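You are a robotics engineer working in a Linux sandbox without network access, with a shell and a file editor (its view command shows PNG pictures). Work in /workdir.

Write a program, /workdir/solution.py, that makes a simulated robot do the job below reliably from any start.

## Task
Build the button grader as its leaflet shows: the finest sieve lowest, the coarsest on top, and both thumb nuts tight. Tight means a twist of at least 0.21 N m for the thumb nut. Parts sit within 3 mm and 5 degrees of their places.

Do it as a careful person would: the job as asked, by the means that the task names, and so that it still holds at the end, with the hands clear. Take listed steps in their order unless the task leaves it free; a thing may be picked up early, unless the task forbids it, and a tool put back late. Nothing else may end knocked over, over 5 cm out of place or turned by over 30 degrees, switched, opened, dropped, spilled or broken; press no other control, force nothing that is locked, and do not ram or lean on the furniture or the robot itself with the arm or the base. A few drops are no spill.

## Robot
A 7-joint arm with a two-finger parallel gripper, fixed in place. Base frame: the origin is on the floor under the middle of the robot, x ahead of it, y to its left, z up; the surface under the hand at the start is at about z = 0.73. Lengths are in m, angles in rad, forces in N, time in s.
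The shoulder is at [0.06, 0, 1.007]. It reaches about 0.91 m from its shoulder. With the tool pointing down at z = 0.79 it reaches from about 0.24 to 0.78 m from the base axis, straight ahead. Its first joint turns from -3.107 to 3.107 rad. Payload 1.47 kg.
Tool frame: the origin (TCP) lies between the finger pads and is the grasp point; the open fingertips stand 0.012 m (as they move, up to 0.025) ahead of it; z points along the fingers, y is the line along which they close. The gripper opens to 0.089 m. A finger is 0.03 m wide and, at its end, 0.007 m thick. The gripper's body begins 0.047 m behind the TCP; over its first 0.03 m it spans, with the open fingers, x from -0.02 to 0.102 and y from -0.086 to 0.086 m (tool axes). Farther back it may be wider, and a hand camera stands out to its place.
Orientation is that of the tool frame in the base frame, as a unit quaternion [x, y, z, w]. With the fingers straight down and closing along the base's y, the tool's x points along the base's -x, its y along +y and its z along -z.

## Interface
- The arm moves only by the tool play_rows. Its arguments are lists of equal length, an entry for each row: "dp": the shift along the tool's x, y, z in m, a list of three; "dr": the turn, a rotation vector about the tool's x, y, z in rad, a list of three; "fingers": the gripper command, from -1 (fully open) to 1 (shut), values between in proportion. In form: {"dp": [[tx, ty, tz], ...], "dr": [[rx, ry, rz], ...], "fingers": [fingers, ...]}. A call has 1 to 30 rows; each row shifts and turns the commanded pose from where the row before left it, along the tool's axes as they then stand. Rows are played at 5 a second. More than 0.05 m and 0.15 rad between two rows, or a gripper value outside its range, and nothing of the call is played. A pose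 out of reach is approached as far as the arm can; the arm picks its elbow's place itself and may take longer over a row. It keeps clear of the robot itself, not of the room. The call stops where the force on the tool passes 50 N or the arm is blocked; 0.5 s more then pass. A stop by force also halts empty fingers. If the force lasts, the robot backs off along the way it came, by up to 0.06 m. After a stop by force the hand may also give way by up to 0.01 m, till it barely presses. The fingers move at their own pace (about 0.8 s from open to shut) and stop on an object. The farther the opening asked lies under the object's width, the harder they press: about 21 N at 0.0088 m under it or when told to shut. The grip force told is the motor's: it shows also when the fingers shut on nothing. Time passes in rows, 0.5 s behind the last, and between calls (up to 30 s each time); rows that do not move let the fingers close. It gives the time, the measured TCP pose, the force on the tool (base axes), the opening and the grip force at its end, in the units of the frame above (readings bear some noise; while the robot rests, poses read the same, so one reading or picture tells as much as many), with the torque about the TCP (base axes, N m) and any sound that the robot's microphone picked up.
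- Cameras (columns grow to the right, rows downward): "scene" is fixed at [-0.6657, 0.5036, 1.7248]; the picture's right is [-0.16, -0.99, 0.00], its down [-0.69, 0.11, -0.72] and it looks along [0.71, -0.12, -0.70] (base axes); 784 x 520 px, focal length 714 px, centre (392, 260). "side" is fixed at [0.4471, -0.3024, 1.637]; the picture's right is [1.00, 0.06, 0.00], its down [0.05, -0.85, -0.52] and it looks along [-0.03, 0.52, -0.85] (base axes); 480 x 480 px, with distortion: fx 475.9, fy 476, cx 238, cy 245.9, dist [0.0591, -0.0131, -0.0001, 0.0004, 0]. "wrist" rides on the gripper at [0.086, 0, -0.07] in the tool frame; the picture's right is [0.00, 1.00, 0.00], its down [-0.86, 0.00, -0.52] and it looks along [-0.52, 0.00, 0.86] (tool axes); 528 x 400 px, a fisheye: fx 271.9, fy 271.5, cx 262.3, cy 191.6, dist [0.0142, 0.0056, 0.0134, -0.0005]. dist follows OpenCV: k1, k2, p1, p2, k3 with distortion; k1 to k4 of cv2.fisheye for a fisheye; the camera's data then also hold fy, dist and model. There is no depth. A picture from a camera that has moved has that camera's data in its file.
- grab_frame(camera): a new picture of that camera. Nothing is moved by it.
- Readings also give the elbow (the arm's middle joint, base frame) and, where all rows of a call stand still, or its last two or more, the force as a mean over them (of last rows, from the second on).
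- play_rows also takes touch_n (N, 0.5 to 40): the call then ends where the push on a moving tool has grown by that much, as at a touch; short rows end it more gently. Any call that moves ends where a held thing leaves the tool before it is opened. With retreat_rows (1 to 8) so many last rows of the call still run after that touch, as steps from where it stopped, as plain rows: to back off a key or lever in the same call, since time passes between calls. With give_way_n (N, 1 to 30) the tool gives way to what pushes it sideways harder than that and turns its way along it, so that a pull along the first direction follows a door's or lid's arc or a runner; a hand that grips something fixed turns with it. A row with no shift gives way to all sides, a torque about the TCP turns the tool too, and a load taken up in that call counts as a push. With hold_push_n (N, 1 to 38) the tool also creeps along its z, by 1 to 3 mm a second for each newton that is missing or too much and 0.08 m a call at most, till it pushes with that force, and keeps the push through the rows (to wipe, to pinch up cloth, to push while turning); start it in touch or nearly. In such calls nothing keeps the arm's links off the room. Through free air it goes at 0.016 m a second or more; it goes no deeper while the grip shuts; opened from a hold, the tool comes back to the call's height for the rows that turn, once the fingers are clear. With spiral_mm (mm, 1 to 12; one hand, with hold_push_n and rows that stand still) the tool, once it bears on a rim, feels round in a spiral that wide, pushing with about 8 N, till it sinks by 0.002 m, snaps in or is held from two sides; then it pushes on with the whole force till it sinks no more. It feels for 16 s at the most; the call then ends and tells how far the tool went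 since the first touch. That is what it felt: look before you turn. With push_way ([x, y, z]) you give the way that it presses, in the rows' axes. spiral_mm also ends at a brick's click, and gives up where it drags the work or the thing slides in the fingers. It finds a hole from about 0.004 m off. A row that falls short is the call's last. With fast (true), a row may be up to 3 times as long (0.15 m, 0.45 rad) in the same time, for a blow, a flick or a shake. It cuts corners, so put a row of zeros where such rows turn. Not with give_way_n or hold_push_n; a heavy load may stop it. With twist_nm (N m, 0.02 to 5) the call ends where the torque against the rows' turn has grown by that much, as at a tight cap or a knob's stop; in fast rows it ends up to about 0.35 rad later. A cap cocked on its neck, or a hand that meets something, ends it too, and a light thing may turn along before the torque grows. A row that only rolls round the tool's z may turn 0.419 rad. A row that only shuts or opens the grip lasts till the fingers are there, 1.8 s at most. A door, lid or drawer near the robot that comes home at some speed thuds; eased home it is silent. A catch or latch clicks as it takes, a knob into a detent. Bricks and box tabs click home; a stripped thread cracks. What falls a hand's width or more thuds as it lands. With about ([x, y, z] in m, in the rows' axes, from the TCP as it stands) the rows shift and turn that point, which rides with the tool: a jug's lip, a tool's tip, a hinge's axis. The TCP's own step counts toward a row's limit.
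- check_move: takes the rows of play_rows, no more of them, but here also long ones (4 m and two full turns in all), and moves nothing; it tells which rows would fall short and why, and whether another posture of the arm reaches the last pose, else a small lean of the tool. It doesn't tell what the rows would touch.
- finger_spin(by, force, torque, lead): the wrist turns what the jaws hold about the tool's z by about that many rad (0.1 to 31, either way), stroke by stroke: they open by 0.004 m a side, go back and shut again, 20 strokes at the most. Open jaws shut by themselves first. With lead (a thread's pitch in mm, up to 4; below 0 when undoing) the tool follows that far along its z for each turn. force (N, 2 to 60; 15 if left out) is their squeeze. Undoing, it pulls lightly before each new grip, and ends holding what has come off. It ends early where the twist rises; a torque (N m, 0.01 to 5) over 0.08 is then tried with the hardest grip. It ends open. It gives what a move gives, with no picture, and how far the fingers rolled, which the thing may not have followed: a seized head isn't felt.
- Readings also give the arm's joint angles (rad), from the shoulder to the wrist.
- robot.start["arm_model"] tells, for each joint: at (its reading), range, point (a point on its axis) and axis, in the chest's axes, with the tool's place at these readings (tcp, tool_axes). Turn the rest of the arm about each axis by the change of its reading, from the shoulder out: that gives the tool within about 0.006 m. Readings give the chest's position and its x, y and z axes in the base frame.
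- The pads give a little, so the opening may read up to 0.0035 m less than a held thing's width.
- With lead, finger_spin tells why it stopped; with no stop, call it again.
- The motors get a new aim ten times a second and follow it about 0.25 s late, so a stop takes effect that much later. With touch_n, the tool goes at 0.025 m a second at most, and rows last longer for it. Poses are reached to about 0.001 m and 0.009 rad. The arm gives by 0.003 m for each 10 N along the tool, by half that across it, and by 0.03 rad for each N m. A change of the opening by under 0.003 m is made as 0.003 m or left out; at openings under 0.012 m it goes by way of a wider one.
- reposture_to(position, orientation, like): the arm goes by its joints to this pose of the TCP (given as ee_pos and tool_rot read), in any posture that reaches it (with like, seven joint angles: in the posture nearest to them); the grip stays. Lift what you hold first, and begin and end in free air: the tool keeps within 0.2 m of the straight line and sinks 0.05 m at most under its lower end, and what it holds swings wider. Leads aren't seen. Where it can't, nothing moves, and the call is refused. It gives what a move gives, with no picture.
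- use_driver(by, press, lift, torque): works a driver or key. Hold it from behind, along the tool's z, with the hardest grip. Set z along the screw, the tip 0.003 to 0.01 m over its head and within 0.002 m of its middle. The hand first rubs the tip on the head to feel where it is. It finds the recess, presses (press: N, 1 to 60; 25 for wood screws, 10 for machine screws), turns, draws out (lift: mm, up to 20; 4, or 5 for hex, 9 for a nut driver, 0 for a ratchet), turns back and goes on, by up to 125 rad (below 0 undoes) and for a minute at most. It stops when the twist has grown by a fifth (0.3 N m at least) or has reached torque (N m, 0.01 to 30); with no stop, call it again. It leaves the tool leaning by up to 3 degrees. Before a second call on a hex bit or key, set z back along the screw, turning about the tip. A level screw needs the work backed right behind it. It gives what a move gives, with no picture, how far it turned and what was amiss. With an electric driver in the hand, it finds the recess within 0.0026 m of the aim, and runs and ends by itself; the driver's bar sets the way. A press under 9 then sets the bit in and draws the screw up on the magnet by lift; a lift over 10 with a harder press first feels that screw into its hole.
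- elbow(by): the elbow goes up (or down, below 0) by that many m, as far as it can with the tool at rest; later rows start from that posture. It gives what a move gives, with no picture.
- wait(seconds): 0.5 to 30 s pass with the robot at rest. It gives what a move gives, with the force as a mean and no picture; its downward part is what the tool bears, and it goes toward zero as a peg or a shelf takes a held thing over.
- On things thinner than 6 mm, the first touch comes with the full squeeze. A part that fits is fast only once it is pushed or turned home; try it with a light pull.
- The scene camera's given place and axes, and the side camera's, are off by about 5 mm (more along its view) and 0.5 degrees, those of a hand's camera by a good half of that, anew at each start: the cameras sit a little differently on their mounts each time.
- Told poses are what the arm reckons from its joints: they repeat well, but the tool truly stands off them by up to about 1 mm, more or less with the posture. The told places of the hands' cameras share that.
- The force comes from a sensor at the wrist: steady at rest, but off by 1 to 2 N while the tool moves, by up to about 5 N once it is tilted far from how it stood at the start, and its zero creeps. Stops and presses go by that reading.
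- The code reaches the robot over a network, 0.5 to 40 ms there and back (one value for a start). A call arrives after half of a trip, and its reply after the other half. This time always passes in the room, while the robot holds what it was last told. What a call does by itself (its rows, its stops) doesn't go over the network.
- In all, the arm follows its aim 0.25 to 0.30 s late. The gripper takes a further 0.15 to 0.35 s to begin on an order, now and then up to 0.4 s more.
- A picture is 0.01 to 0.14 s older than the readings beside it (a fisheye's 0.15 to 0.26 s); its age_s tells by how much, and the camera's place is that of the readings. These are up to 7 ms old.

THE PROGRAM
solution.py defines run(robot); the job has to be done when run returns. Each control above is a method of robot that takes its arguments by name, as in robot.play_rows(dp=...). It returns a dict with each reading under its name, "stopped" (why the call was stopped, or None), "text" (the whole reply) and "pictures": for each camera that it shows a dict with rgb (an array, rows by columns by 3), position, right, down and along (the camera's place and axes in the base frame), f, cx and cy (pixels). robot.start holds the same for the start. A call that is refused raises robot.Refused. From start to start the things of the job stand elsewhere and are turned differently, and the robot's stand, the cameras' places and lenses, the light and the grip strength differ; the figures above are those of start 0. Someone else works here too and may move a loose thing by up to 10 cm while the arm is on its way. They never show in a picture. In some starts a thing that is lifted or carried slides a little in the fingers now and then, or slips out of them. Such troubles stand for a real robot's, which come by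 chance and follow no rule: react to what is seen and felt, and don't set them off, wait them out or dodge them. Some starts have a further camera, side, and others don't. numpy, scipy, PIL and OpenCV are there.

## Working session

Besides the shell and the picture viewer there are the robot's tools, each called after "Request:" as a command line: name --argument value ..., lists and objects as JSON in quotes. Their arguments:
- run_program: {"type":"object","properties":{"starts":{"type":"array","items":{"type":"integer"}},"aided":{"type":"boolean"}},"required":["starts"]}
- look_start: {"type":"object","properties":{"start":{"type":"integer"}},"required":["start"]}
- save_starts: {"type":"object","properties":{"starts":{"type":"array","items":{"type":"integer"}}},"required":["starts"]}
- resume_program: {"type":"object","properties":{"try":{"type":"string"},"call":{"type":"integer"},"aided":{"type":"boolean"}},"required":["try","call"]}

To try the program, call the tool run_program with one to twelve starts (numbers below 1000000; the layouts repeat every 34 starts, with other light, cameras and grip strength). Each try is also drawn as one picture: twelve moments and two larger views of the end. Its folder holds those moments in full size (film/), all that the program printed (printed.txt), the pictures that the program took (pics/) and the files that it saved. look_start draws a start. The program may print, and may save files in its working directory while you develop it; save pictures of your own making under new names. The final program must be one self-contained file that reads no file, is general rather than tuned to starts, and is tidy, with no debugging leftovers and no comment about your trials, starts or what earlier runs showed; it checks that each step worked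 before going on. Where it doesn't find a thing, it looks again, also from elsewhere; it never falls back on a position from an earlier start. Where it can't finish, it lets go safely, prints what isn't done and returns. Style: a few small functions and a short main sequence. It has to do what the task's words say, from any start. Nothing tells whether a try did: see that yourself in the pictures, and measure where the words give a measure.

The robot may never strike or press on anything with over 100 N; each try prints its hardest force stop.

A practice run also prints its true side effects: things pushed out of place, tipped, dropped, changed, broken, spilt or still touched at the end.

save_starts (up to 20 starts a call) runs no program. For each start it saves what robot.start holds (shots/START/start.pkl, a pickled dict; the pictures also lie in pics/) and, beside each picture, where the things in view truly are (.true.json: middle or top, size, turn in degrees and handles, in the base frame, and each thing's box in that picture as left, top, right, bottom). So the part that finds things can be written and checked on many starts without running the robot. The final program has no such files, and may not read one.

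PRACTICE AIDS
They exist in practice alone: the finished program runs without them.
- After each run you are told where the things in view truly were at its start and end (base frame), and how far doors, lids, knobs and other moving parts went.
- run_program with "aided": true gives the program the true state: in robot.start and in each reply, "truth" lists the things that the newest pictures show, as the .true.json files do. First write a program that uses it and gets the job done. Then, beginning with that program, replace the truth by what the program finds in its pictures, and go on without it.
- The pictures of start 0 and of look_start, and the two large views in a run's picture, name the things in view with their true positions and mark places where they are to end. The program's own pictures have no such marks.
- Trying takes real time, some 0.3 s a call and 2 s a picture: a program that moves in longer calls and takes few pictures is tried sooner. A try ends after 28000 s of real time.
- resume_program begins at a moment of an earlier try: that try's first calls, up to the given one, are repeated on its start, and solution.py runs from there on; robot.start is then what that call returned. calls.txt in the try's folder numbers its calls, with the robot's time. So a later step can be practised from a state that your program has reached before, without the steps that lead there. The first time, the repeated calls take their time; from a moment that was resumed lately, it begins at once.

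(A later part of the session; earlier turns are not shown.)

```bash
cd /workdir; cat src/p3_arm.py src/p4_world.py
```

```text
# ---------------------------------------------------------------- the arm

SHOULDER = np.array([0.06, 0, 1.007])
CAMERA = np.array([0.086, 0, -0.07])


class Trouble(Exception):
    """A step didn't work, and may be tried again."""


class Lost(Exception):
    """The job can't be finished."""


def tool(yaw, lean=0.0, place=(0, 0, 0)):
    """Fingers down and the camera looking along yaw; a lean above zero lowers the camera."""
    return pose(place) @ spin(yaw) @ np.diag([-1.0, 1, -1, 1]) @ spin(lean, -Y)


def lifted(frame, height):
    return pose(np.multiply.outer(height, Z)) @ frame


def tilt(frame):
    return np.arccos(np.clip(frame[..., 2, 2], -1, 1))


def bearing(places):
    return np.arctan2(places[..., 1], places[..., 0] - SHOULDER[0])


def attitude(hands):
    """The hand's lean as a level rotation vector, and its roll from the middle of the last joint's range."""
    axis = np.cross(-Z, hands[..., :3, 2])
    lean = axis / (norm(axis, axis=-1, keepdims=True) + 1e-9) * (np.pi - tilt(hands))[..., None]
    upright = pose(turn=-lean) @ hands
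    return lean, wrap(np.arctan2(upright[..., 1, 0], upright[..., 0, 0]) - bearing(at(hands)))


def reachable(hands):
    way = hands[..., :3, 2]
    wrist = at(hands) - 0.247 * way - SHOULDER
    stretch = np.hypot((wrist * way).sum(-1), norm(np.cross(wrist, way), axis=-1) - 0.076)
    return (stretch < 0.638) & (stretch > 0.175) & (abs(attitude(hands)[1]) < 2.7)


def between(start, end, step):
    """Poses after start, up to end; the hand turns the way that its last joint can."""
    (lean, roll), places = attitude(np.array([start, end])), at(np.array([start, end]))
    yaw = roll + bearing(places) - np.pi
    if abs(wrap(yaw[1] - yaw[0])) < 0.3:
        yaw[1] = yaw[0] + wrap(yaw[1] - yaw[0])
    count = int(max(norm(places[1] - places[0]) / step, (abs(yaw[1] - yaw[0]) + norm(lean[1] - lean[0])) / 0.14)) + 1
    place, lean, yaw = (np.linspace(*ends, count + 1)[1:] for ends in (places, lean, yaw))
    return pose(place, lean) @ tool(yaw)


def hand_spheres(opening):
    """Spheres (x, y, z, radius) in the tool frame that stand for the fingers, the gripper, the camera and the wrist."""
    tip, half = fingertip(opening) / MM, opening / 2 / MM
    side = [(x, half + y, tip - z, 0) for x in (-15, -7.5, 0, 7.5, 15) for y, z in [(0, 0), (7, 0), (13, 8), (0, 17), (13, 19), (13, 30)]]
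    side += [(x, half + 10, tip - 50, 9) for x in (-9, 9)] + [(x, y, -50, 3) for x in (-17, 27) for y in (8, 25, 42)]
    side += [(0, half + 21, tip - 60, 10), (0, 42 + 0.7 * half, -46 - 0.3 * half, 13), (0, 45 + 0.5 * half, -75, 15),
             (5, 11, -70, 25), (5, 30, -70, 25), (0, 20, -100, 32), (-45, 8, -97, 17), (92, 6, -83, 19)]
    middle = [(0, 0, z, 44) for z in (-140, -180, -220, -260)] + [(-42, 0, -122, 26), (68, 0, -102, 11), (50, 0, -114, 11)]
    return np.vstack([side, np.multiply(side, [1, -1, 1, 1]), middle]) * MM


class Arm:
    def __init__(self, robot):
        self.robot, self.state = robot, robot.start
        self.aim, self.fingers = self.hand, -1.0

    @property
    def hand(self):
        return pose(self.state["ee_pos"], Rotation.from_quat(self.state["tool_rot"]).as_rotvec())

    @property
    def opening(self):
        return self.state["width"]

    def call(self, control, **arguments):
        try:
            return getattr(self.robot, control)(**arguments)
        except self.robot.Refused as refusal:
            raise Trouble(f"the robot refused a move ({refusal})") from refusal

    def rows(self, poses):
        steps = inv([self.aim, *poses[:-1]]) @ poses
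        turns = Rotation.from_matrix(steps[:, :3, :3]).as_rotvec()
        return {"dp": at(steps).tolist(), "dr": turns.tolist(), "fingers": [self.fingers] * len(poses)}

    def can_follow(self, poses):
        few = poses[np.unique(np.linspace(0, len(poses) - 1, 30).round().astype(int))]
        return not self.call("check_move", **self.rows(few)).get("would fall short")

    def play(self, poses, **options):
        """Follows the poses; tells whether it came to the last one."""
        for first in range(0, len(poses), 30):
            batch = np.array(poses[first:first + 30])
            self.state, self.aim = self.call("play_rows", **self.rows(batch), **options), batch[-1]
            miss = norm(at(self.hand) - at(self.aim))
            if self.state["stopped"] or miss > 1.8 * MM:
                self.aim = self.hand
            if self.state["stopped"] or miss > 8 * MM:
                return False
        return True

    def move(self, goal, step=0.03, **options):
        return self.play([*between(self.aim, goal, step), goal], **options)

    def ease(self, goal):
        """A slow move that must not meet anything."""
        if not self.move(goal, 0.005, touch_n=6):
            raise Trouble("something is in the way")

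    def trim(self, goal):
        """Small moves till the hand reads as at the goal."""
        self.ease(goal)
        for _ in range(3):
            if norm((at(self.hand) - at(goal))[:2]) > 0.5 * MM:
                self.aim = self.hand
                self.ease(goal)

    def press(self, force, rows, **options):
        """Creeps straight down till the hand pushes with the force."""
        self.play([self.aim] * rows, hold_push_n=force, push_way=(-Z @ self.aim[:3, :3]).tolist(), **options)
        self.aim = self.hand

    def grip(self, opening):
        self.fingers = float(np.clip(1 - opening / 0.0444, -1, 1))
        self.play([self.aim] * 3)

    def right_elbow(self):
        """Long moves let the elbow drift sideways; this brings it back up, by steps that hardly move the hand."""
        for _ in range(3):
            joints = np.array(self.state["joint angles"])
            if abs(joints[2]) < 0.4:
                return
            joints[:5:2] += ([bearing(at(self.aim)), 0, 0] - joints[:5:2]) * min(1, 0.8 / abs(joints[2]))
            with contextlib.suppress(Trouble):
                self.state = self.call("reposture_to", position=self.state["ee_pos"], orientation=self.state["tool_rot"], like=joints.tolist())
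                self.aim = self.hand

    def spin(self, **options):
        self.state = self.call("finger_spin", **options)
        self.aim, self.fingers = self.hand, 1 - self.opening / 0.0444

    def picture(self):
        return Picture(self.call("grab_frame", camera="wrist")["pictures"]["wrist"], self.hand, self.opening)


# ---------------------------------------------------------------- the things on the table

class Thing:
    """Its seat is its place in the finished grader, in the base's axes, and it meets the grader a way (entry) above that."""

    def __init__(self, name, shape, colour=None, seat=(0, 0, 0), entry=0):
        self.name, self.shape, self.colour = name, shape, colour
        self.seat, self.entry = pose(np.multiply(seat, MM)), entry * MM
        self.pose, self.placed, self.tries, self.not_at = None, False, 0, []
        self.keyed = False  # whether its label is to face the front


def leaflet_parts():
    """The parts in the leaflet's order; the sieves go from the 10 mm mesh to the 25 mm mesh."""
    sieves = enumerate(["blue", "green", "yellow", "orange", "red"])
    return [Thing("catch pan", PAN, "white", (0, 0, 30), 7),
            *(Thing(colour + " sieve", SIEVE, colour, (0, 0, 51 + 21 * k), 7) for k, colour in sieves),
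            Thing("cover", COVER, "black", (0, 0, 156), 7),
            Thing("clamp bar", BAR, None, (0, 0, 178), 43),
            *(Thing(side + " collar", COLLAR, "white", (x, 0, 193), 29) for side, x in [("right", POST), ("left", -POST)]),
            *(Thing(side + " thumb nut", NUT, "brass", (x, 0, 211), 13) for side, x in [("right", POST), ("left", -POST)])]


class Bench:
    """The arm, where the things are known to be, and what the hand holds."""

    def __init__(self, robot):
        self.arm, self.parts = Arm(robot), leaflet_parts()
        self.base, self.board, self.leaflet = Thing("base", BASE), Thing("board", BOARD), Thing("leaflet", LEAFLET)
        self.rests = [Thing("rest", REST), Thing("rest", REST)]  # the bar waits on them
        self.held = self.grip = None  # the held part, and the hand's pose in that part's axes

    def things(self, but=()):
        everything = [self.base, self.board, self.leaflet, *self.rests, *self.parts]
        return [thing for thing in everything if thing.pose is not None and thing is not self.held and thing not in but]

    def screens(self, but=()):
        """What may hide a thing from the camera."""
        screens = [(thing.shape, thing.pose) for thing in self.things([self.board, *self.rests, *but])]
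        return screens + [(self.held.shape, self.arm.hand @ inv(self.grip))] if self.held and self.held not in but else screens

    def clearance(self, frames, spheres, but=()):
        """For each frame: the least gap from its spheres to the table, the things and the bounds of the work space."""
        points = moved(frames, spheres[:, :3])
        gaps = np.minimum(points[..., 2] - TABLE, 1.45 - points[..., 2])
        if self.board.pose is not None:
            gaps = np.minimum(gaps, 0.63 - abs(moved(inv(self.board.pose), points)[..., 0]))
        for thing in self.things(but):
            near = norm(points - at(thing.pose), axis=-1) < thing.shape.size + 0.07
            gaps[near] = np.minimum(gaps[near], thing.shape.distance(moved(inv(thing.pose), points[near])))
        return (gaps - spheres[:, 3]).min(-1)

    def load(self):
        """The spheres of the hand and of what it holds."""
        spheres = hand_spheres(self.arm.opening)
        if self.held:
            spheres = np.vstack([spheres, np.pad(moved(inv(self.grip), self.held.shape.points[::2]), [(0, 0), (0, 1)])])
        return spheres

    def ground(self, place):
        on_board = self.board.shape.distance(moved(inv(self.board.pose), (place * [1, 1, 0] + Z * TABLE)[None]))[0] < 1e-4
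        return TABLE + on_board * BOARD.boxes[0, 3]


def routes(bench, start, goal):
    """Corners of ways to the goal: up, across to a via point, up or down there, across and down. Low and short ways first."""
    front = at(bench.base.pose @ pose([0, -0.13, 0]))
    inward = [SHOULDER + (at(end) - SHOULDER) * 0.8 for end in (start, goal)]
    found = []
    for height, via, turned in itertools.product(np.arange(0.8, 1.13, 0.025), [at(goal), at(start), front, *inward], [goal, start]):
        first, second = (max(end[2, 3], height) for end in (start, goal))
        corners = np.array([start, start, turned, turned, goal, goal])
        corners[2:4, :2, 3], corners[1:5, 2, 3] = via[:2], [first, first, second, second]
        legs = norm(np.diff(at(corners), axis=0), axis=1)
        found.append((legs @ (1 + 8 * (corners[1:, 2, 3] - TABLE) * bool(bench.held)) + 0.01 * height, corners))
    return [corners for _, corners in sorted(found, key=lambda entry: entry[0])]


def plan_way(bench, goal, checks=6):
    """The rows of a free way to the goal, or None."""
    arm, spheres, tried = bench.arm, bench.load(), set()
    margin = min(9 * MM, *(bench.clearance(np.array([arm.aim, goal]), spheres) - MM))
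    for corners in routes(bench, arm.aim, goal):
        key = corners.round(4).tobytes()
        if key in tried or not reachable(corners[2:]).all():
            continue
        tried.add(key)
        legs = [(a, b) for a, b in zip(corners, corners[1:]) if not np.allclose(a, b)] or [(goal, goal)]
        level = [between(a, b, 0.012) for a, b in legs if not np.allclose(a[:2], b[:2])]
        if all((bench.clearance(leg, spheres) > 10 * MM).all() for leg in level):
            rows = np.vstack([[*between(a, b, 0.035), b] for a, b in legs])
            if (bench.clearance(rows, spheres) > margin).all():
                if arm.can_follow(rows):
                    return rows
                checks -= 1
                if not checks:
                    break
    return None


def travel(bench, goals):
    """Goes to the first of the goals that has a free way; tells which."""
    if not bench.held and bench.clearance(bench.arm.aim[None], bench.load())[0] > 45 * MM:
        bench.arm.right_elbow()
    for number, goal in enumerate(goals[:12]):
        rows = plan_way(bench, goal)
        if rows is not None:
            if not bench.arm.play(rows):
                raise Trouble(bench.arm.state["stopped"] or "the arm fell short")
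            return number
    raise Trouble("no free way")


def look(bench, target, offset):
    """A picture of the target, from as near to the offset as the hand can get."""
    count = 4000
    eyes = target + offset + RANDOM.normal(size=(count, 3)) * RANDOM.uniform(0, 0.1, (count, 1))
    lean = RANDOM.uniform(-35, 25, count) * DEG
    hands = tool(RANDOM.uniform(-np.pi, np.pi, count), lean, eyes) @ pose(-CAMERA)
    x, y, z = (moved(inv(hands), target[None])[:, 0] - CAMERA).T
    cost = norm(eyes - target - offset, axis=1) / 0.02 + abs(attitude(hands)[1] - attitude(bench.arm.aim)[1]) / 2 + abs(lean)
    good = np.flatnonzero(reachable(hands) & (abs(np.arctan2(-x, z) - 20 * DEG) < 9 * DEG) & (abs(y / z) < 0.5) & (z > 0.13))
    good = good[bench.clearance(hands[good], bench.load()) > 20 * MM]
    travel(bench, hands[good[np.argsort(cost[good])]])
    return bench.arm.picture()
```

```bash
cd /workdir; cat src/p5_find.py
```

```text
# ---------------------------------------------------------------- finding things

FLAT = np.array([15 * MM, 15 * MM, 0, 0, 0, 8 * DEG])  # how far a thing that lies flat may be off
TURNS = np.arange(24) * 15 * DEG
LEANS = {SIEVE: [10], PAN: [10], COVER: [10], COLLAR: [10, 90], NUT: [0, 35, 90, 180]}
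BLOB = {SIEVE: (0.04, 0.052), PAN: (0, 0.05), COVER: (0, 0.05), COLLAR: (0, 0.011), NUT: (0, 0.015)}
CLEAR = {SIEVE: 0.25, PAN: 0.45, COVER: 0.35, BAR: 0.35, COLLAR: 0.35, NUT: 0.24, BASE: 0.35}  # least quality of a true match


def around(place, far, step, turns):
    """Poses on a level grid round the place."""
    span = np.arange(-far, far + step / 2, step)
    x, y, turn = grid(span, span, turns).T
    return place @ pose(np.stack([x, y, 0 * x], 1), np.outer(turn, Z))


def level(place):
    """The pose, turned upright."""
    return pose(at(place), Z * np.arctan2(place[1, 0] - place[0, 1], place[0, 0] + place[1, 1]))


def find_base(bench):
    """Looks down at the table, here and to both sides, till the base is seen."""
    arm = bench.arm
    arm.move(lifted(arm.aim, 1.1 - arm.aim[2, 3]))
    arm.play(arm.aim @ spin(np.linspace(0, -arm.state["joint angles"][6], 12)))
    arm.right_elbow()
    for side in bearing(at(arm.aim)) + np.array([0, -35, 35, -70, 70, -105]) * DEG:
        if abs(side) < 100 * DEG:
            arm.move(tool(side + np.pi, -25 * DEG, spin(side)[:3, 0] * 0.48 + Z * 1.2) @ pose(-CAMERA))
            pictures = [arm.picture()]
            spots = blobs("white", (0, 0.08), pictures, pose(Z * (TABLE + 0.022)), (0.8, 0.8))[:10]
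            guesses = [pose(spot - Z * 0.013, Z * yaw) for _, spot in spots for yaw in np.arange(0, np.pi, np.pi / 12)]
            base = search(BASE, None, guesses, FLAT, pictures) if guesses else None
            if guesses and quality(BASE, None, base, pictures) > 0.42:
                bench.base.pose = base if base[:3, 1] @ at(base) > 0 else base @ spin(np.pi)
                return
    raise Trouble("the base isn't to be seen")


def overview(bench, stray=0.0):
    """Pictures from above the left, the middle and the right of the board; stray varies the viewpoints."""
    pictures, frame = [], bench.base.pose if bench.board.pose is None else bench.board.pose @ pose(0.05 * Y)
    for x in sorted([-0.28, 0, 0.3], key=lambda x: x * at(inv(frame) @ bench.arm.aim)[0], reverse=True):
        eye, lean = np.array([x, 0, 1.13 - frame[2, 3]]) + stray * RANDOM.uniform(-1, 1, 3) * [1, 1, 0.2], -20 * DEG - 3 * stray
        travel(bench, [frame @ tool(-np.pi / 2, lean, eye * [k, 1, 1] + (k - 1) * 0.3 * Y) @ pose(-CAMERA) for k in (1, 0.8, 0.6)])
        pictures.append(bench.arm.picture())
    return pictures


def calibrate(bench):
    """Corrects the camera's place from views all round the base, then finds the board and the leaflet."""
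    base, pictures = bench.base, []
    for roll, lean in np.array([(100, -10), (50, 0), (-50, 0), (-100, -10)]) * DEG:
        hand = tool(bearing(at(base.pose)) + np.pi + roll, lean, at(base.pose) + Z * 0.09) @ pose([0.155, 0, -0.257] - CAMERA)
        inward = (SHOULDER - at(base.pose)) * [1, 1, 0]
        travel(bench, [pose(inward * share) @ hand for share in np.arange(0, 0.4, 0.06)])
        pictures.append(bench.arm.picture())
    pictures += overview(bench)
    base.pose = search(BASE, None, [base.pose], FLAT, pictures)
    for reach in (6, 3, 2, 1.5):
        base.pose = polish([(BASE, ALONE)], base.pose, FLAT, pictures, reach=reach, calibrate=True)
    if quality(BASE, None, base.pose, pictures) < 0.45:
        raise Trouble("the views of the base don't agree")
    on_table = lifted(base.pose, TABLE - base.pose[2, 3])
    board = search(BOARD, None, around(on_table @ pose(-0.05 * Y), 0.12, 0.01, [0]), FLAT * [1, 1, 1, 1, 1, 0.3], pictures[4:])
    bench.board.pose = polish([(BOARD, ALONE)], board, FLAT, pictures)
    uv = pictures[5].project(grid(np.arange(-0.3, 0.3, 0.02), np.arange(-0.14, 0.14, 0.02), [0.009]), bench.board.pose)[None]
    grey = np.median(sample(pictures[5].rgb, uv)[0], 0)
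    Picture.balance = grey.mean() / grey
    guesses = around(bench.board.pose @ pose(0.22 * Y), 0.16, 0.016, np.arange(-15, 16, 5) * DEG) @ spin(-30 * DEG, X)
    leaflet = search(LEAFLET, None, guesses, np.array([10 * MM, 10 * MM, 4 * MM, DEG, DEG, 2 * DEG]), pictures)
    bench.leaflet.pose = leaflet if quality(LEAFLET, None, leaflet, pictures) > 0.3 else None
    return pictures[4:]


def spot_bar(bench, last, pictures):
    """The bar mirrors the room and has no colour of its own: it is sought by its edges, ever wider round its last place."""
    spread = np.array([8 * MM, 8 * MM, 6 * MM, 0, 3 * DEG, 5 * DEG])
    low = lifted(level(last), TABLE + 0.022 - last[2, 3])
    for guesses in [last], around(low, 0.14, 0.01, np.arange(0, np.pi, np.pi / 18)):
        found = search(BAR, None, guesses, spread, pictures, bench.screens())
        if quality(BAR, None, found, pictures, bench.screens()) > 0.45:
            return found
    return None


def spot(bench, part, pictures):
    """The part's rough pose, or None. It is sought on the table and, as less likely, on top of the grader."""
    top = max([20 * MM] + [other.seat[2, 3] + 7 * MM for other in bench.parts if other.placed and other.shape not in (COLLAR, NUT)])
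    planes = [(1.0, bench.board.pose @ pose([0, 0.075, 0.02]), (0.58, 0.255)), (0.5, lifted(bench.base.pose, top + 0.014), (0.12, 0.09))]
    shape, screens, finds = part.shape, bench.screens(), []
    for odds, frame, half in planes:
        for contrast, place in blobs(part.colour, BLOB[shape], pictures, frame, half, screens)[:2 + len(part.not_at)]:
            found, merit = pose(place), contrast * odds / 3 ** sum(norm(place - wrong) < 0.025 for wrong in part.not_at)
            if shape not in (COLLAR, NUT):
                found = search(shape, part.colour, [found], 1.5 * freedom(shape, 6 * MM), pictures, screens, 10)
                merit *= ramp(quality(shape, part.colour, found, pictures, screens) / CLEAR[shape], 0.5, 1.2)
            finds.append((merit, found))
    merit, found = max(finds, key=lambda find: find[0], default=(0, None))
    return found if merit else None


def survey(bench, pictures):
    """Finds the grader again, and roughly all parts that are still loose."""
    loose = [part for part in bench.parts if not part.placed]
    last = {part: part.pose for part in loose}
    for part in loose:
        part.pose = None
    find_grader(bench, pictures)
    for part in sorted(loose, key=lambda part: [SIEVE, COVER, PAN, BAR, NUT, COLLAR].index(part.shape)):
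        if part.shape is BAR:
            part.pose = spot_bar(bench, bench.board.pose @ pose([0, -0.105, 0.028]) if last[part] is None else last[part], pictures)
            if part.pose is not None and bench.rests[0].pose is None:
                bench.rests[0].pose, bench.rests[1].pose = (part.pose @ pose(side * 0.045 * X) for side in (-1, 1))
        else:
            part.pose = spot(bench, part, pictures)


def find_grader(bench, pictures):
    """Measures the base afresh, as it is loose; what is on it goes along."""
    base, placed = bench.base, [part for part in bench.parts if part.placed]
    on_studs = [part for part in placed if part.shape in (BAR, COLLAR)]
    screens = bench.screens([base])
    found = search(BASE, None, [base.pose], FLAT / 4, pictures, screens, rounds=6, coarse=2.0)
    if quality(BASE, None, found, pictures, screens) < CLEAR[BASE]:
        screens = bench.screens([base, *placed])
        found = search(BASE, None, around(base.pose, 0.11, 0.01, np.arange(-30, 31, 10) * DEG), FLAT / 2, pictures, screens)
        if quality(BASE, None, found, pictures, screens) < 0.8 * CLEAR[BASE]:
            raise Trouble("the base isn't to be seen")
    for refined in False, True:
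        if refined:
            bodies = [(BASE, ALONE)] + [(part.shape, part.seat) for part in on_studs]
            found = polish(bodies, found, FLAT / 4, pictures, bench.screens([base, *on_studs]))
        for part in placed:
            part.pose = found @ inv(base.pose) @ part.pose
        base.pose = found


def freedom(shape, shift):
    """How far a part may be off along and about its axes, when its outline may be off by the shift."""
    turn = min(shift / shape.size, 0.2)
    return np.array([shift, shift, shift, 0, turn, turn] if shape is BAR else [shift, shift, shift, turn, turn, 0])


def best_fit(bench, part, pictures):
    """Each way that the part may lie is fitted by itself; one that floats or sinks into something counts for less."""
    shape, screens, found = part.shape, bench.screens([part]), part.pose

    def merit(place):
        on_edges, length = support(shape, part.colour, place[None], pictures, 1.0, screens)
        gap = bench.clearance(place[None], shape.dots, [part])
        return ((on_edges - 0.2 * length) * (1 - 0.3 * ramp(abs(gap), 2 * MM, 4 * MM)))[0]

    for shift, coarse in (6 * MM, 4.0), (3 * MM, 2.0):
        starts = [[found]] + [pose(at(found)) @ spin(TURNS[::2]) @ spin(lean * DEG, Y) for lean in LEANS.get(shape, [])]
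        found = max((search(shape, part.colour, start, freedom(shape, shift), pictures, screens, 9, coarse) for start in starts), key=merit)
    return found


def measure(bench, part, pictures):
    """The part's pose from close pictures, whichever way it lies."""
    shape, screens, spread = part.shape, bench.screens([part]), freedom(part.shape, 6 * MM)
    found = polish([(shape, ALONE)], best_fit(bench, part, pictures), spread, pictures, screens)
    sunk = shape in (COLLAR, NUT) and bench.clearance(found[None], shape.dots, [part])[0] < -4.5 * MM
    if sunk or quality(shape, part.colour, found, pictures, screens) < CLEAR[shape]:
        part.not_at.append(at(part.pose))
        raise Trouble("it isn't where it was seen")
    if shape in (COLLAR, BAR) and found[2, 2] < 0:
        found = found @ spin(np.pi, X)
    if tilt(found) < (8 if shape is NUT else 3) * DEG:
        found, standing = level(found), bench.ground(at(found)) - shape.points[:, 2].min()
        found[2, 3] = standing if abs(found[2, 3] - standing) < 3 * MM else found[2, 3]
        return polish([(shape, ALONE)], found, spread * [1, 1, 0, 0, 0, 1], pictures, screens)
    return found if shape is BAR else pose(at(found), Z * np.arctan2(found[1, 2], found[0, 2])) @ spin(tilt(found), Y)


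def examine(bench, part):
    """Looks at the part from near and from several sides: two for a big one, more till a sieve's label shows."""
    small = part.shape in (COLLAR, NUT)
    first = 1 if attitude(bench.arm.aim)[1] < 0 else -1
    offsets = [(bench.base.pose @ spin(first * side * DEG))[:3, :3] @ np.array([0, -0.14, 0.18]) * (0.75 if small else 1)
               for side in (55, -55, -170, -115, 115, 0)]
    pictures = [look(bench, at(part.pose), offset) for offset in offsets[:2 + small]]
    part.pose = measure(bench, part, pictures)
    if part.shape is SIEVE:
        part.pose = part.pose @ spin(mesh_turn(part.pose, pictures))
        while (turn := label_turn(part.pose, pictures, bench.screens([part]))) is None and len(pictures) < 6:
            pictures.append(look(bench, at(part.pose), offsets[len(pictures)]))
        part.pose, part.keyed = part.pose @ spin(turn or 0.0), turn is not None and part.tries < 4


def locate(bench, part):
    """Finds the part exactly; where it isn't at its last place, the whole table is searched again from other viewpoints."""
    for attempt in range(5):
        if attempt or part.pose is None:
            survey(bench, overview(bench, 0.02 * attempt))
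        if part.pose is not None:
            try:
                return examine(bench, part)
            except Trouble as trouble:
                print(f"{part.name}: {trouble}; looking again")
    raise Lost("it isn't to be found")
```

```bash
cd /workdir; cat src/p6_handle.py
```

```text
# ---------------------------------------------------------------- taking and placing

THREAD = 7.3 * MM  # a thumb nut's way from the start of its thread to the collar
HOME = 2.5 * MM  # a part that stops lower than this over its seat has gone home
TWIST = 0.3  # N m, where 0.21 counts as tight
PADS = pose(0.018 * Z)  # where shut fingers hold a thing, in the tool frame
WIDTH = {SIEVE: 5.4 * MM, PAN: 5.4 * MM, COVER: 31 * MM, BAR: 26 * MM, COLLAR: 22 * MM, NUT: 29.5 * MM}


def grasps(shape):
    """Grips on a part, and the hand's pose while the fingers close: a ring tips up into a hand that leans to reach it."""
    if shape in (SIEVE, PAN):
        point, choices = (0, -47.3, -2), (TURNS, [0, 180], [0, 10, 18, 26], [0], [0], [0])
    elif shape is COVER:
        point, choices = (0, 0, 0), (TURNS, [0], [0], [0, -12, 12], [0], [0, -3])
    elif shape is BAR:
        point, choices = (0, 0, -4), ([0, np.pi], [0], [0], [0], [0, -20, 20], [0, -3])
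    else:
        point, choices = (0, 0, 3 * (shape is NUT)), (TURNS, [0], [0], np.arange(-170, 180, 10), [-8, -4, 0, 4, 8], [-1, 1, 3, 5, 8])
    turn, flip, lean, pitch, aside, depth = grid(*choices).T
    tips = spin(turn) @ pose(np.multiply(point, MM))
    hand = tool(flip * DEG, pitch * DEG) @ pose(np.stack([-aside * MM, 0 * aside, depth * MM - fingertip(WIDTH[shape])], 1))
    return tips @ hand, tips @ spin(lean * DEG, X) @ hand


def pad_contact(shape, grips):
    """The share of a small part's widest flank that lies on the finger pads."""
    x, _, z = np.moveaxis(moved(inv(grips), np.outer(np.linspace(*shape.tubes[0, 2:4], 15), Z)), -1, 0)
    return ((abs(x) < 13.5 * MM) & (z < fingertip(WIDTH[shape]) - MM)).mean(-1)


def standing(shape, grips):
    """To put a part down: the hand's lean, the part's tilt at that, the TCP's height, and how far the part then falls."""
    wanted = np.arctan2(-grips[..., 2, 0], -grips[..., 2, 2])
    lean = np.clip(wanted, -60 * DEG, 25 * DEG)
    spheres = hand_spheres(WIDTH[shape] + 0.01)
    part = -moved(tool(0, lean) @ inv(grips), shape.points)[..., 2].min(-1)
    hand = MM - (moved(tool(0, lean), spheres[:, :3])[..., 2] - spheres[:, 3]).min(-1)
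    return lean, abs(wanted - lean), np.maximum(part, hand), np.maximum(hand - part, 0)


def square(shape, grips):
    """Whether a part sits straight and deep enough in the fingers to go on the grader."""
    return (tilt(grips) > 165 * DEG) & (moved(inv(grips), shape.points)[..., 2].min(-1) < fingertip(WIDTH[shape]) - 4 * MM)


def approach(part):
    """How far in front of its seat the part stops to be looked at; rings go between the posts from the front."""
    return [0.125, 0] if part.shape in (PAN, SIEVE, COVER) else [0.03] if part.shape is BAR else [0]


def seat_turns(bench, part, grip):
    """The turns about the part's axis at which the hand can put it on the grader, best first."""
    turns = TURNS[:1] if part.keyed else TURNS[::12] if part.shape is BAR else TURNS
    hands = bench.base.pose @ part.seat @ spin(turns) @ grip
    spheres, above = hand_spheres(WIDTH[part.shape] + 0.02), lifted(hands, part.entry + 0.02)
    room = np.minimum(bench.clearance(above, spheres, [part]), bench.clearance(lifted(hands, 0.015), spheres, [part]))
    front = pose(-approach(part)[0] * bench.base.pose[:3, 1]) @ above
    good = reachable(np.array([hands, above, front])).all(0) & (room > 10 * MM) & square(part.shape, grip)
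    behind = at(inv(bench.base.pose) @ hands)[:, 1] / 0.05
    return turns[good][np.argsort((abs(attitude(hands)[1]) / 3 + behind)[good])]


def plan_grasp(bench, part):
    """Grasps that are free and in reach, best first, as (grip, hand, opening); one that can't go on the grader stands it up."""
    shape, (grips, closing) = part.shape, grasps(part.shape)
    hands = part.pose @ closing
    if shape is COLLAR:
        grips, hands = np.vstack([grips, grips]), np.vstack([hands, part.pose @ spin(np.pi, Y) @ closing])
    contact = pad_contact(shape, grips) if shape.size < 0.03 else np.ones(len(grips))
    good = (tilt(hands) > 115 * DEG) & (contact > 0.45) & reachable(hands) & reachable(lifted(hands, 0.05))
    grips, hands, contact = grips[good], hands[good], contact[good]
    _, askew, _, fall = standing(shape, grips)
    cost = (np.pi - tilt(hands)) * 2 + abs(attitude(hands)[1]) * 0.3 - 3 * contact + askew * 5 + fall * 600
    cost += 10 * ~square(shape, grips) + (np.pi - tilt(grips)) + 40 * abs(at(inv(grips))[:, 0]) + RANDOM.uniform(0, part.tries / 4, len(cost))
    options = []
    for slack in 0.02, 0.007:
        opening = WIDTH[shape] + slack
        spheres = np.vstack([hand_spheres(opening), hand_spheres(WIDTH[shape])[:30]])
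        gap = bench.clearance(hands, spheres, [part])
        room = bench.clearance(hands @ pose(-0.015 * Z), spheres, [part])
        total = cost + 2 * ramp(gap, 3 * MM, MM) + 2 * ramp(room, 15 * MM, 3 * MM) + 1.5 * (slack < 0.01)
        options += [(total[k], grips[k], hands[k], opening) for k in np.flatnonzero((gap > 1.2 * MM) & (room > 3 * MM))]
    options = sorted(options, key=lambda option: option[0])[:100]
    if part.keyed:
        options.sort(key=lambda option: not len(seat_turns(bench, part, option[1])))
    return [option[1:] for option in options]


def close_on(bench, part):
    """Goes to the part, checks that it is still there, and shuts the fingers on it."""
    arm, options = bench.arm, plan_grasp(bench, part)[:12]
    if not options:
        raise Trouble("there is no room to take it")
    arm.grip(WIDTH[part.shape] + 0.03)
    grip, hand, opening = options[travel(bench, [hand @ pose(-0.055 * Z) for _, hand, _ in options])]
    pictures, screens, spread = [arm.picture()], bench.screens([part]), np.array([2 * MM, 2 * MM, 0.5 * MM, 0, 0, 0])
    found = search(part.shape, part.colour, [part.pose], spread, pictures, screens, rounds=6, coarse=2.0)
    if quality(part.shape, part.colour, found, pictures, screens) < 0.7 * CLEAR[part.shape]:
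        raise Trouble("it has moved")
    shift = pose(at(polish([(part.shape, ALONE)], found, spread / 4, pictures, screens)) - at(part.pose))
    hand, part.pose = shift @ hand, shift @ part.pose
    arm.grip(opening)
    if not arm.move(hand @ pose(-0.025 * Z), 0.015) or not arm.move(hand, 0.005, touch_n=5):
        if norm(at(arm.hand) - at(hand)) > 3 * MM:
            raise Trouble("the fingers met something")
    missed = pose(at(arm.hand) - at(hand))
    arm.grip(0)
    bench.held, bench.grip = part, grip @ pose((inv(hand) @ missed @ hand)[:3, 3] * [1, 0, 1])
    if not holding(bench):
        part.not_at.append(at(part.pose))
        raise Trouble("the fingers didn't get it")


def holding(bench):
    return bench.held is not None and bench.arm.fingers == 1 and abs(bench.arm.opening - WIDTH[bench.held.shape]) < 3.5 * MM


def measure_grip(bench, picture):
    """Where the held part sits in the fingers now; it may have slid along them or downward."""
    part, shape, pads = bench.held, bench.held.shape, bench.arm.hand @ PADS
    if not holding(bench):
        raise Trouble("it slipped out of the fingers")
    offset = inv(bench.grip @ PADS)
    spread = np.array([1.5 if shape.size > 0.03 else 0.3, 0.7, 1, 0.3 / shape.size, 1 / shape.size, 0.3 / shape.size]) * MM
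    slides = pose(np.multiply.outer(np.arange(-2, 19, 1.5) * MM, [pads[:3, 2], -Z]).reshape(-1, 3)) @ pads
    found = search(shape, part.colour, slides, spread, [picture], (), 9, 2.0, offset)
    if quality(shape, part.colour, found @ offset, [picture]) < 0.7 * CLEAR[shape]:
        raise Trouble("it sits askew in the fingers")
    found = polish([(shape, offset)], found, spread / 2, [picture]) @ offset
    if part.keyed and norm((at(found) - at(bench.base.pose))[:2]) > 0.1:
        found = found @ spin(mesh_turn(found, [picture]))
    bench.grip = inv(found) @ bench.arm.hand


def pick(bench, part):
    arm = bench.arm
    close_on(bench, part)
    arm.ease(lifted(arm.aim, 0.04 + (part.entry if on_stud(bench, part) else 0)))
    measure_grip(bench, arm.picture())


def let_go(bench):
    """Opens the fingers a little and draws the hand back."""
    arm, part = bench.arm, bench.held
    if part:
        part.pose, bench.held = arm.hand @ inv(bench.grip), None
        arm.grip(WIDTH[part.shape] + 0.014)
    arm.move(arm.aim @ pose(-0.015 * Z), 0.008)
    arm.move(lifted(arm.aim, 0.04), 0.02)


def set_down(bench):
    """Stands the held part on a free spot of the board, as upright as the hand can lean."""
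    arm, part = bench.arm, bench.held
    lean, _, height, _ = standing(part.shape, bench.grip)
    spots = bench.board.pose @ pose(grid(np.arange(-0.36, 0.37, 0.03), np.arange(-0.09, 0.1, 0.03), [BOARD.boxes[0, 3]]))
    room = np.min([thing.shape.distance(moved(inv(thing.pose), at(spots) + 0.008 * Z)) for thing in bench.things([bench.board])], 0)
    spots, room = (values[room > part.shape.size + 0.015] for values in (spots, room))
    number, turn = grid(np.arange(len(spots)), TURNS).T
    number, hands = number.astype(int), tool(turn, lean)
    middle = at(hands @ inv(bench.grip)) * [1, 1, 0]
    hands = pose(at(spots)[number] - middle + Z * height) @ hands
    cost = norm(at(hands) - at(arm.aim), axis=1) * 3 + abs(attitude(hands)[1]) / 2 + 4 * ramp(room[number] - part.shape.size, 0.06, 0.015)
    cost += 10 * ramp(norm(at(hands) - SHOULDER, axis=1), 0.65, 0.75)
    good = reachable(hands) & (bench.clearance(hands, bench.load(), [bench.board]) > 8 * MM)
    hands = hands[good][np.argsort(cost[good])][::3]
    hand = hands[travel(bench, lifted(hands, 0.025))]
    arm.move(lifted(hand, -6 * MM), 0.004, touch_n=3)
    let_go(bench)


def lower(bench, part, turn):
    """Lowers the held part onto its seat by touch; where it lands on a rim, it is tried a little to each side."""
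    arm, start = bench.arm, THREAD if part.shape is NUT else 0
    seat, rim = lifted(bench.base.pose @ part.seat @ spin(turn), start), part.entry - start
    ways = [(seat @ spin(angle * DEG))[:3, 0] * far for far in (1.3 * MM, 2.6 * MM) for angle in (0, 180, 60, 240, 120, 300)]

    def left():
        return (arm.hand - seat @ bench.grip)[2, 3]

    for shift in [0 * X, *ways]:
        arm.trim(pose(shift + (rim + 4 * MM) * Z) @ seat @ bench.grip)
        arm.move(lifted(arm.aim, -left() - 3 * MM), 0.003, touch_n=3)
        if part.shape in (COLLAR, NUT) and holding(bench) and left() > rim - 3 * MM:
            arm.press(4, 2, spiral_mm=4)
        for force in 6, 10:
            if holding(bench) and HOME < left() < rim - 3 * MM:
                arm.press(force, 20)
        if left() > HOME or not holding(bench):
            measure_grip(bench, arm.picture())
        if left() <= HOME:
            return
        arm.move(lifted(arm.aim, rim + 4 * MM - left()), 0.005)
    raise Trouble("it doesn't go onto its seat")


def put_on(bench, part, turn):
    """Brings the held part over its seat and lowers it."""
    arm = bench.arm
    for front in approach(part):
        travel(bench, [bench.base.pose @ pose([0, -front, part.entry + 0.014]) @ part.seat @ spin(turn) @ bench.grip])
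        picture = arm.picture()
        measure_grip(bench, picture)
        find_grader(bench, [picture])
    lower(bench, part, turn)


def tighten(bench):
    """Takes the held nut squarely from above, and spins it down till it resists with the twist asked for."""
    arm, nut = bench.arm, at(bench.arm.hand @ inv(bench.grip))
    bench.grip = tool(attitude(arm.aim)[1] + bearing(at(arm.aim)) - np.pi, 0, Z * 0.0205)
    start = pose(nut) @ bench.grip
    arm.grip(WIDTH[NUT] + 0.012)
    arm.trim(start)
    for _ in range(8):
        arm.spin(by=25, force=15, torque=TWIST, lead=1.25)
        if arm.state["stopped"] or start[2, 3] - arm.hand[2, 3] > THREAD + 4 * MM:
            break
    if "torque" not in (arm.state["stopped"] or ""):
        raise Trouble(arm.state["stopped"] or "it spins without getting tight")


def on_stud(bench, part):
    """Whether the part is threaded on its stud, however far down."""
    off = at(inv(bench.base.pose @ part.seat) @ part.pose)
    return part.shape in (BAR, COLLAR, NUT) and norm(off[:2]) < 5 * MM and off[2] < part.entry - 3 * MM and tilt(part.pose) < 30 * DEG


def seated(bench, part):
    off = inv(bench.base.pose @ part.seat) @ part.pose
    turned = part.keyed and abs(np.arctan2(off[1, 0], off[0, 0])) > 4 * DEG
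    if part.shape in (BAR, COLLAR, NUT):
        return on_stud(bench, part) and abs(off[2, 3]) < 3.5 * MM
    return norm(at(off)[:2]) < 2.7 * MM and abs(off[2, 3]) < 2.7 * MM and tilt(off) < 2.5 * DEG and not turned


def confirm(bench, part):
    """One more picture, with the hand drawn back, shows whether the part has stayed where the fingers left it."""
    pictures, screens, spread = [bench.arm.picture()], bench.screens([part]), freedom(part.shape, 2 * MM)
    if on_stud(bench, part):
        part.pose, spread = level(part.pose), spread * [1, 1, 0, 0, 0, 1]
    found = search(part.shape, part.colour, [part.pose], spread, pictures, screens, 8, 2.0)
    part.pose = polish([(part.shape, ALONE)], found, spread / 2, pictures, screens)
    find_grader(bench, pictures)
    return quality(part.shape, part.colour, part.pose, pictures, screens) > 0.7 * CLEAR[part.shape] and seated(bench, part)


def recover(bench):
    """Frees the hand: a part that it still holds is put down on the board, or else right below."""
    arm, part = bench.arm, bench.held
    if holding(bench):
        try:
            return set_down(bench)
        except Trouble:
            if holding(bench):
                arm.move(lifted(arm.aim, -0.3), 0.005, touch_n=4)
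    if part or arm.aim[2, 3] < 0.85:
        let_go(bench)
    if part and part.shape is not BAR and not on_stud(bench, part):
        part.pose = None


def attempt(bench, part):
    """One go at a part; tells whether it is on its seat afterwards."""
    locate(bench, part)
    if part.shape is NUT and on_stud(bench, part):
        close_on(bench, part)
    elif seated(bench, part):
        return True
    else:
        pick(bench, part)
        turns = seat_turns(bench, part, bench.grip)
        if not len(turns):
            set_down(bench)
            return False
        put_on(bench, part, turns[0])
    if part.shape is NUT:
        tighten(bench)
    let_go(bench)
    return confirm(bench, part)


def install(bench, part):
    for part.tries in range(12):
        try:
            if attempt(bench, part):
                part.placed = True
                return
        except Trouble as trouble:
            print(f"{part.name}: {trouble}")
            recover(bench)
    raise Lost("it can't be brought to its seat")


def run(robot):
    bench = Bench(robot)
    try:
        find_base(bench)
        survey(bench, calibrate(bench))
        for part in bench.parts:
            install(bench, part)
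            print(f"{part.name}: in place")
    except (Trouble, Lost) as reason:
        print(f"Stopped, as {reason}. Not done:", ", ".join(part.name for part in bench.parts if not part.placed))
    bench.arm.move(lifted(bench.arm.aim, max(1.06 - bench.arm.aim[2, 3], 0.01)))
```

```bash
cd /workdir/dev; cat build.py ed.py dbg.py lg.sh tw.py r9.py; ls ../runs; ls ../runs/022* | head -50
```

```text
import sys,glob
parts=sorted(glob.glob('/workdir/src/p[0-9]*.py'))
s=''.join(open(p).read() for p in parts)
for extra in sys.argv[1:]: s+='\n\n'+open(extra).read()
open('/workdir/solution.py','w').write(s.rstrip()+'\n')
print(len(s.splitlines()),'lines')
import sys
def sub(f,a,b):
    p='/workdir/src/'+f; import glob; p=glob.glob(p+'*')[0]; s=open(p).read()
    assert s.count(a)==1,(f,s.count(a),a[:60])
    open(p,'w').write(s.replace(a,b))
def func(f,name,new):
    import glob,re
    p=glob.glob('/workdir/src/'+f+'*')[0]; s=open(p).read()
    m=re.search(r'^def '+name+r'\(.*?(?=^\S|\Z)',s,re.S|re.M); assert m,name
    tail='\n\n' if new else ''
    open(p,'w').write(s[:m.start()]+(new.strip('\n')+'\n' if new else '')+tail+s[m.end():])
import pickle,time,sys,traceback,builtins
np.set_printoptions(suppress=True,linewidth=220,precision=1)
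SHOTS=[]; TAG=['']; TRUTH={'last':[]}; CALLS=[0]; BENCH=[None]; T0=time.process_time()
def vec(T): return np.r_[at(T)/MM,Rotation.from_matrix(T[:3,:3]).as_rotvec()/DEG]
def log(*a):
    with open('log.txt','a') as f: builtins.print(f"[c{CALLS[0]} p{len(SHOTS)} cpu{time.process_time()-T0:.0f}]",*a,file=f)
def print(*a):
    log('PRINT',*a)
    if 'in place' not in str(a[0]): builtins.print(*a)
def _picture(self):
    g=self.robot.grab_frame(camera='wrist'); g['tag']=TAG[0] or sys._getframe(1).f_code.co_name; g['state']={k:v for k,v in self.state.items() if k not in('pictures','truth')}
    g['fix']=Picture.correction; g['balance']=Picture.balance; b=BENCH[0]
    if b: g['world']={'things':[(t.name,t.pose,t.placed) for t in [b.base,b.board,b.leaflet,*b.rests,*b.parts]],'held':b.held.name if b.held else None,'grip':b.grip}
    with open('shots.pkl','ab') as f: pickle.dump(g,f)
    SHOTS.append(g['tag'])
    p=Picture(g['pictures']['wrist'],self.hand,self.opening); p.truth=g.get('truth',[]); p.number=len(SHOTS)-1; TRUTH['last']=p.truth
    return p
Arm.picture=_picture
class Spy:
    def __init__(s,r): s.r=r; s.start=r.start; s.Refused=r.Refused
    def __getattr__(s,n):
        f=getattr(s.r,n)
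        def g(**k):
            o=f(**k); CALLS[0]+=1
            if n=='check_move':
                if o.get('would fall short'): log('  short',str(o.get('would fall short'))[:150])
            elif n!='grab_frame' and (o.get('stopped') or k.get('touch_n',6)!=6 or 'hold_push_n' in k or n!='play_rows' or 'twist_nm' in k):
                log('  ',n[:4],k.get('touch_n',''),'stop:',str(o.get('stopped')).replace('the force on the tool changed by as much as was asked','TOUCH').split('; the commanded')[0].replace('stopped in ',''),'pos',np.array(o['ee_pos'])/MM,'F',np.array(o['ft_force']),'Mz %.3f'%o['moment'][2],'w %.1f'%(o['width']/MM),'t',o['time_s'],o.get('sound',''))
            return o
        return g
def tname(p): return {'cover':'sieve cover','base':'grader base'}.get(p.name,'spacer collar' if p.shape is COLLAR else 'thumb nut' if p.shape is NUT else p.name)
def err(part,T):
    if T is None: return 'None'
    xs=[x for x in TRUTH['last'] if x['name']==tname(part)]
    s=f"at {at(T)/MM} tilt {tilt(T)/DEG:.1f} yaw {np.arctan2(level(T)[1,0],level(T)[0,0])/DEG:.1f}"
    if not xs: return s
    x=min(xs,key=lambda x:norm(at(T)-x['centre']))
    return s+f" | err {(at(T)-x['centre'])/MM} ttilt {x.get('tilt')} tyaw {x['yaw']}"
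def spy(name,after):
    f=globals().get(name)
    if f is None: return
    def g(*a,**k):
        try: r=f(*a,**k)
        except Trouble as e: log(name,'TROUBLE',e); raise
        log(name,after(r,*a)); return r
    globals()[name]=g
def _held(b): return f"{b.held.name} {err(b.held,b.arm.hand@inv(b.grip))} part-in-hand {vec(pose(at(inv(b.grip))))[:3]} lean {180-tilt(b.grip)/DEG:.1f} w {b.arm.opening/MM:.1f}"
def _off(b,p):
    return '' if p.pose is None else vec(inv(b.base.pose@p.seat)@p.pose)
spy('calibrate',lambda r,b:f"fix {vec(Picture.correction)} leaflet {b.leaflet.pose is not None}")
spy('survey',lambda r,b,*a:'\n'+'\n'.join(f"      {p.name} {err(p,p.pose)}" for p in b.parts if not p.placed))
spy('examine',lambda r,b,p,*a:f"{p.name} {err(p,p.pose)}")
spy('close_on',lambda r,b,*a:_held(b)+f" hand lean {180-tilt(b.arm.hand)/DEG:.0f}")
spy('measure_grip',lambda r,b,*a:_held(b))
spy('find_grader',lambda r,b,*a:err(b.base,b.base.pose))
spy('confirm',lambda r,b,p,*a:f"{p.name} {r} off {_off(b,p)} {err(p,p.pose)}")
spy('set_down',lambda r,*a:''); spy('lower',lambda r,*a:''); spy('tighten',lambda r,*a:''); spy('recover',lambda r,*a:'')
spy('label_turn',lambda r,*a:r)
_q=quality
def quality(shape,colour,*a,**k):
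    r=_q(shape,colour,*a,**k); log('     q',sys._getframe(1).f_code.co_name,colour,'%.2f'%r); return r
_Bench=Bench
def Bench(robot): BENCH[0]=_Bench(robot); return BENCH[0]
_run=run
def run(robot):
    try: _run(Spy(robot))
    except Exception: log(traceback.format_exc()); builtins.print(traceback.format_exc()[-900:])
    b=BENCH[0]; builtins.print('placed',sum(p.placed for p in b.parts),'calls',CALLS[0],'pics',len(SHOTS),'cpu %.0f'%(time.process_time()-T0),'t',b.arm.state['time_s'])
#!/bin/bash
# lg.sh RUN [pattern-from] : condensed log
grep -v "find_grader\|label_turn\|recover\|in place\|     q " /workdir/runs/$1/log.txt | sed 's/  */ /g; s/\[ /[/g' | cut -c1-${W:-190} | awk -v p="${2:-.}" '$0~p{f=1} f' | head -${N:-70}
from tv import *
_t=tilt
for f in sorted(glob.glob('/workdir/src/p[3-9]*.py')): exec(open(f).read())
class Fake:
    def __init__(s,st): s.start=st
    Refused=KeyError
    def check_move(s,**k): return {}
NAME={'cover':'sieve cover'}
def tname(p): return NAME.get(p.name,'spacer collar' if p.shape is COLLAR else 'thumb nut' if p.shape is NUT else p.name)
def offline(run):
    P=load(run); b=Bench(Fake(P[0].raw['state'])); pics=[p for p in P if p.tag in('cal','over','calibrate','overview')]
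    if len(pics)>7 and run<'012': pics=pics[:2]+pics[3:]
    pics=pics[:7]; it=iter(pics); Picture.correction=np.eye(4)
    x=find_truth(P,'grader base'); b.base.pose=pose(np.array(x['centre'])*[1,1,0]+Z*.739,Z*x['yaw']*DEG)
    g=globals(); old=g['travel']; g['travel']=lambda *a:0; b.arm.picture=lambda:next(it)
    ov=calibrate(b); g['travel']=old
    return P,b,ov
def restore(p):
    """A bench as it was when the picture was taken."""
    s=p.raw; b=Bench(Fake(s['state'])); Picture.correction=s['fix']; Picture.balance=s['balance']
    for t,(n,T,pl) in zip([b.base,b.board,b.leaflet,*b.rests,*b.parts],s['world']['things']):
        t.pose,t.placed=T,pl
        if n==s['world']['held']: b.held=t
    b.grip=s['world']['grip']; return b
def part(b,name): return [p for p in b.parts if name in p.name][0]
def truth_of(pics,name,near):
    xs=[x for p in pics for x in p.truth if x['name']==name]
    return min(xs,key=lambda x:norm(np.array(x['centre'])-near)) if xs else None
import re,sys,numpy as np
np.set_printoptions(precision=1,suppress=True,linewidth=200)
for run in sys.argv[1:]:
    L=open(f'/workdir/runs/{run}/log.txt').read().split('examine clamp bar',1)[1].split('clamp bar: in place')[0].splitlines()
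    print(run)
    for l in L:
        m=re.search(r'(find_grader|measure_grip clamp bar|confirm.*) at \[(.*?)\] tilt (\S+) yaw (\S+) \| err \[(.*?)\] ttilt (\S+)',l)
        if m:
            p=np.array(m[2].split(),float); y=float(m[4])
            if m[1]=='find_grader': B=p; by=y; print('  base',p[:2],y,'err',m[5].split()[:2])
            elif p[2]>900 and 'B' in dir():
                c,s=np.cos(np.radians(by)),np.sin(np.radians(by)); d=p-B
                print('     %s x %.1f y %.1f yaw %.1f z %.0f tilt %s/%s'%(m[1][:4],c*d[0]+s*d[1],-s*d[0]+c*d[1],(y-by+90)%180-90,p[2],m[3],m[6]))
        elif 'lower' in l: print('  ',l[-40:])
003_start0
004_start0
006_start0
007_start0
008_start0
009_start0
010_start10
010_start13
010_start22
010_start23
010_start24
010_start26
011_start11
011_start16
011_start20
011_start22
011_start23
011_start24
011_start26
011_start9
012_start0
012_start1
013_start0
014_start0
015_start14
015_start2
015_start22
015_start26
016_start19
016_start2
016_start24
016_start26
017_start26
018_start26
019_start19
020_start26
021_start2
022_start11
022_start19
022_start20
022_start60
023_start19
../runs/022_start11:
calls.txt
film
film.png
log.txt
pics
printed.txt
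shots.pkl
solution.py

../runs/022_start19:
calls.txt
film
film.png
log.txt
pics
printed.txt
shots.pkl
solution.py

../runs/022_start20:
calls.txt
film
film.png
log.txt
pics
printed.txt
shots.pkl
solution.py

../runs/022_start60:
calls.txt
film
film.png
log.txt
pics
printed.txt
shots.pkl
solution.py
```

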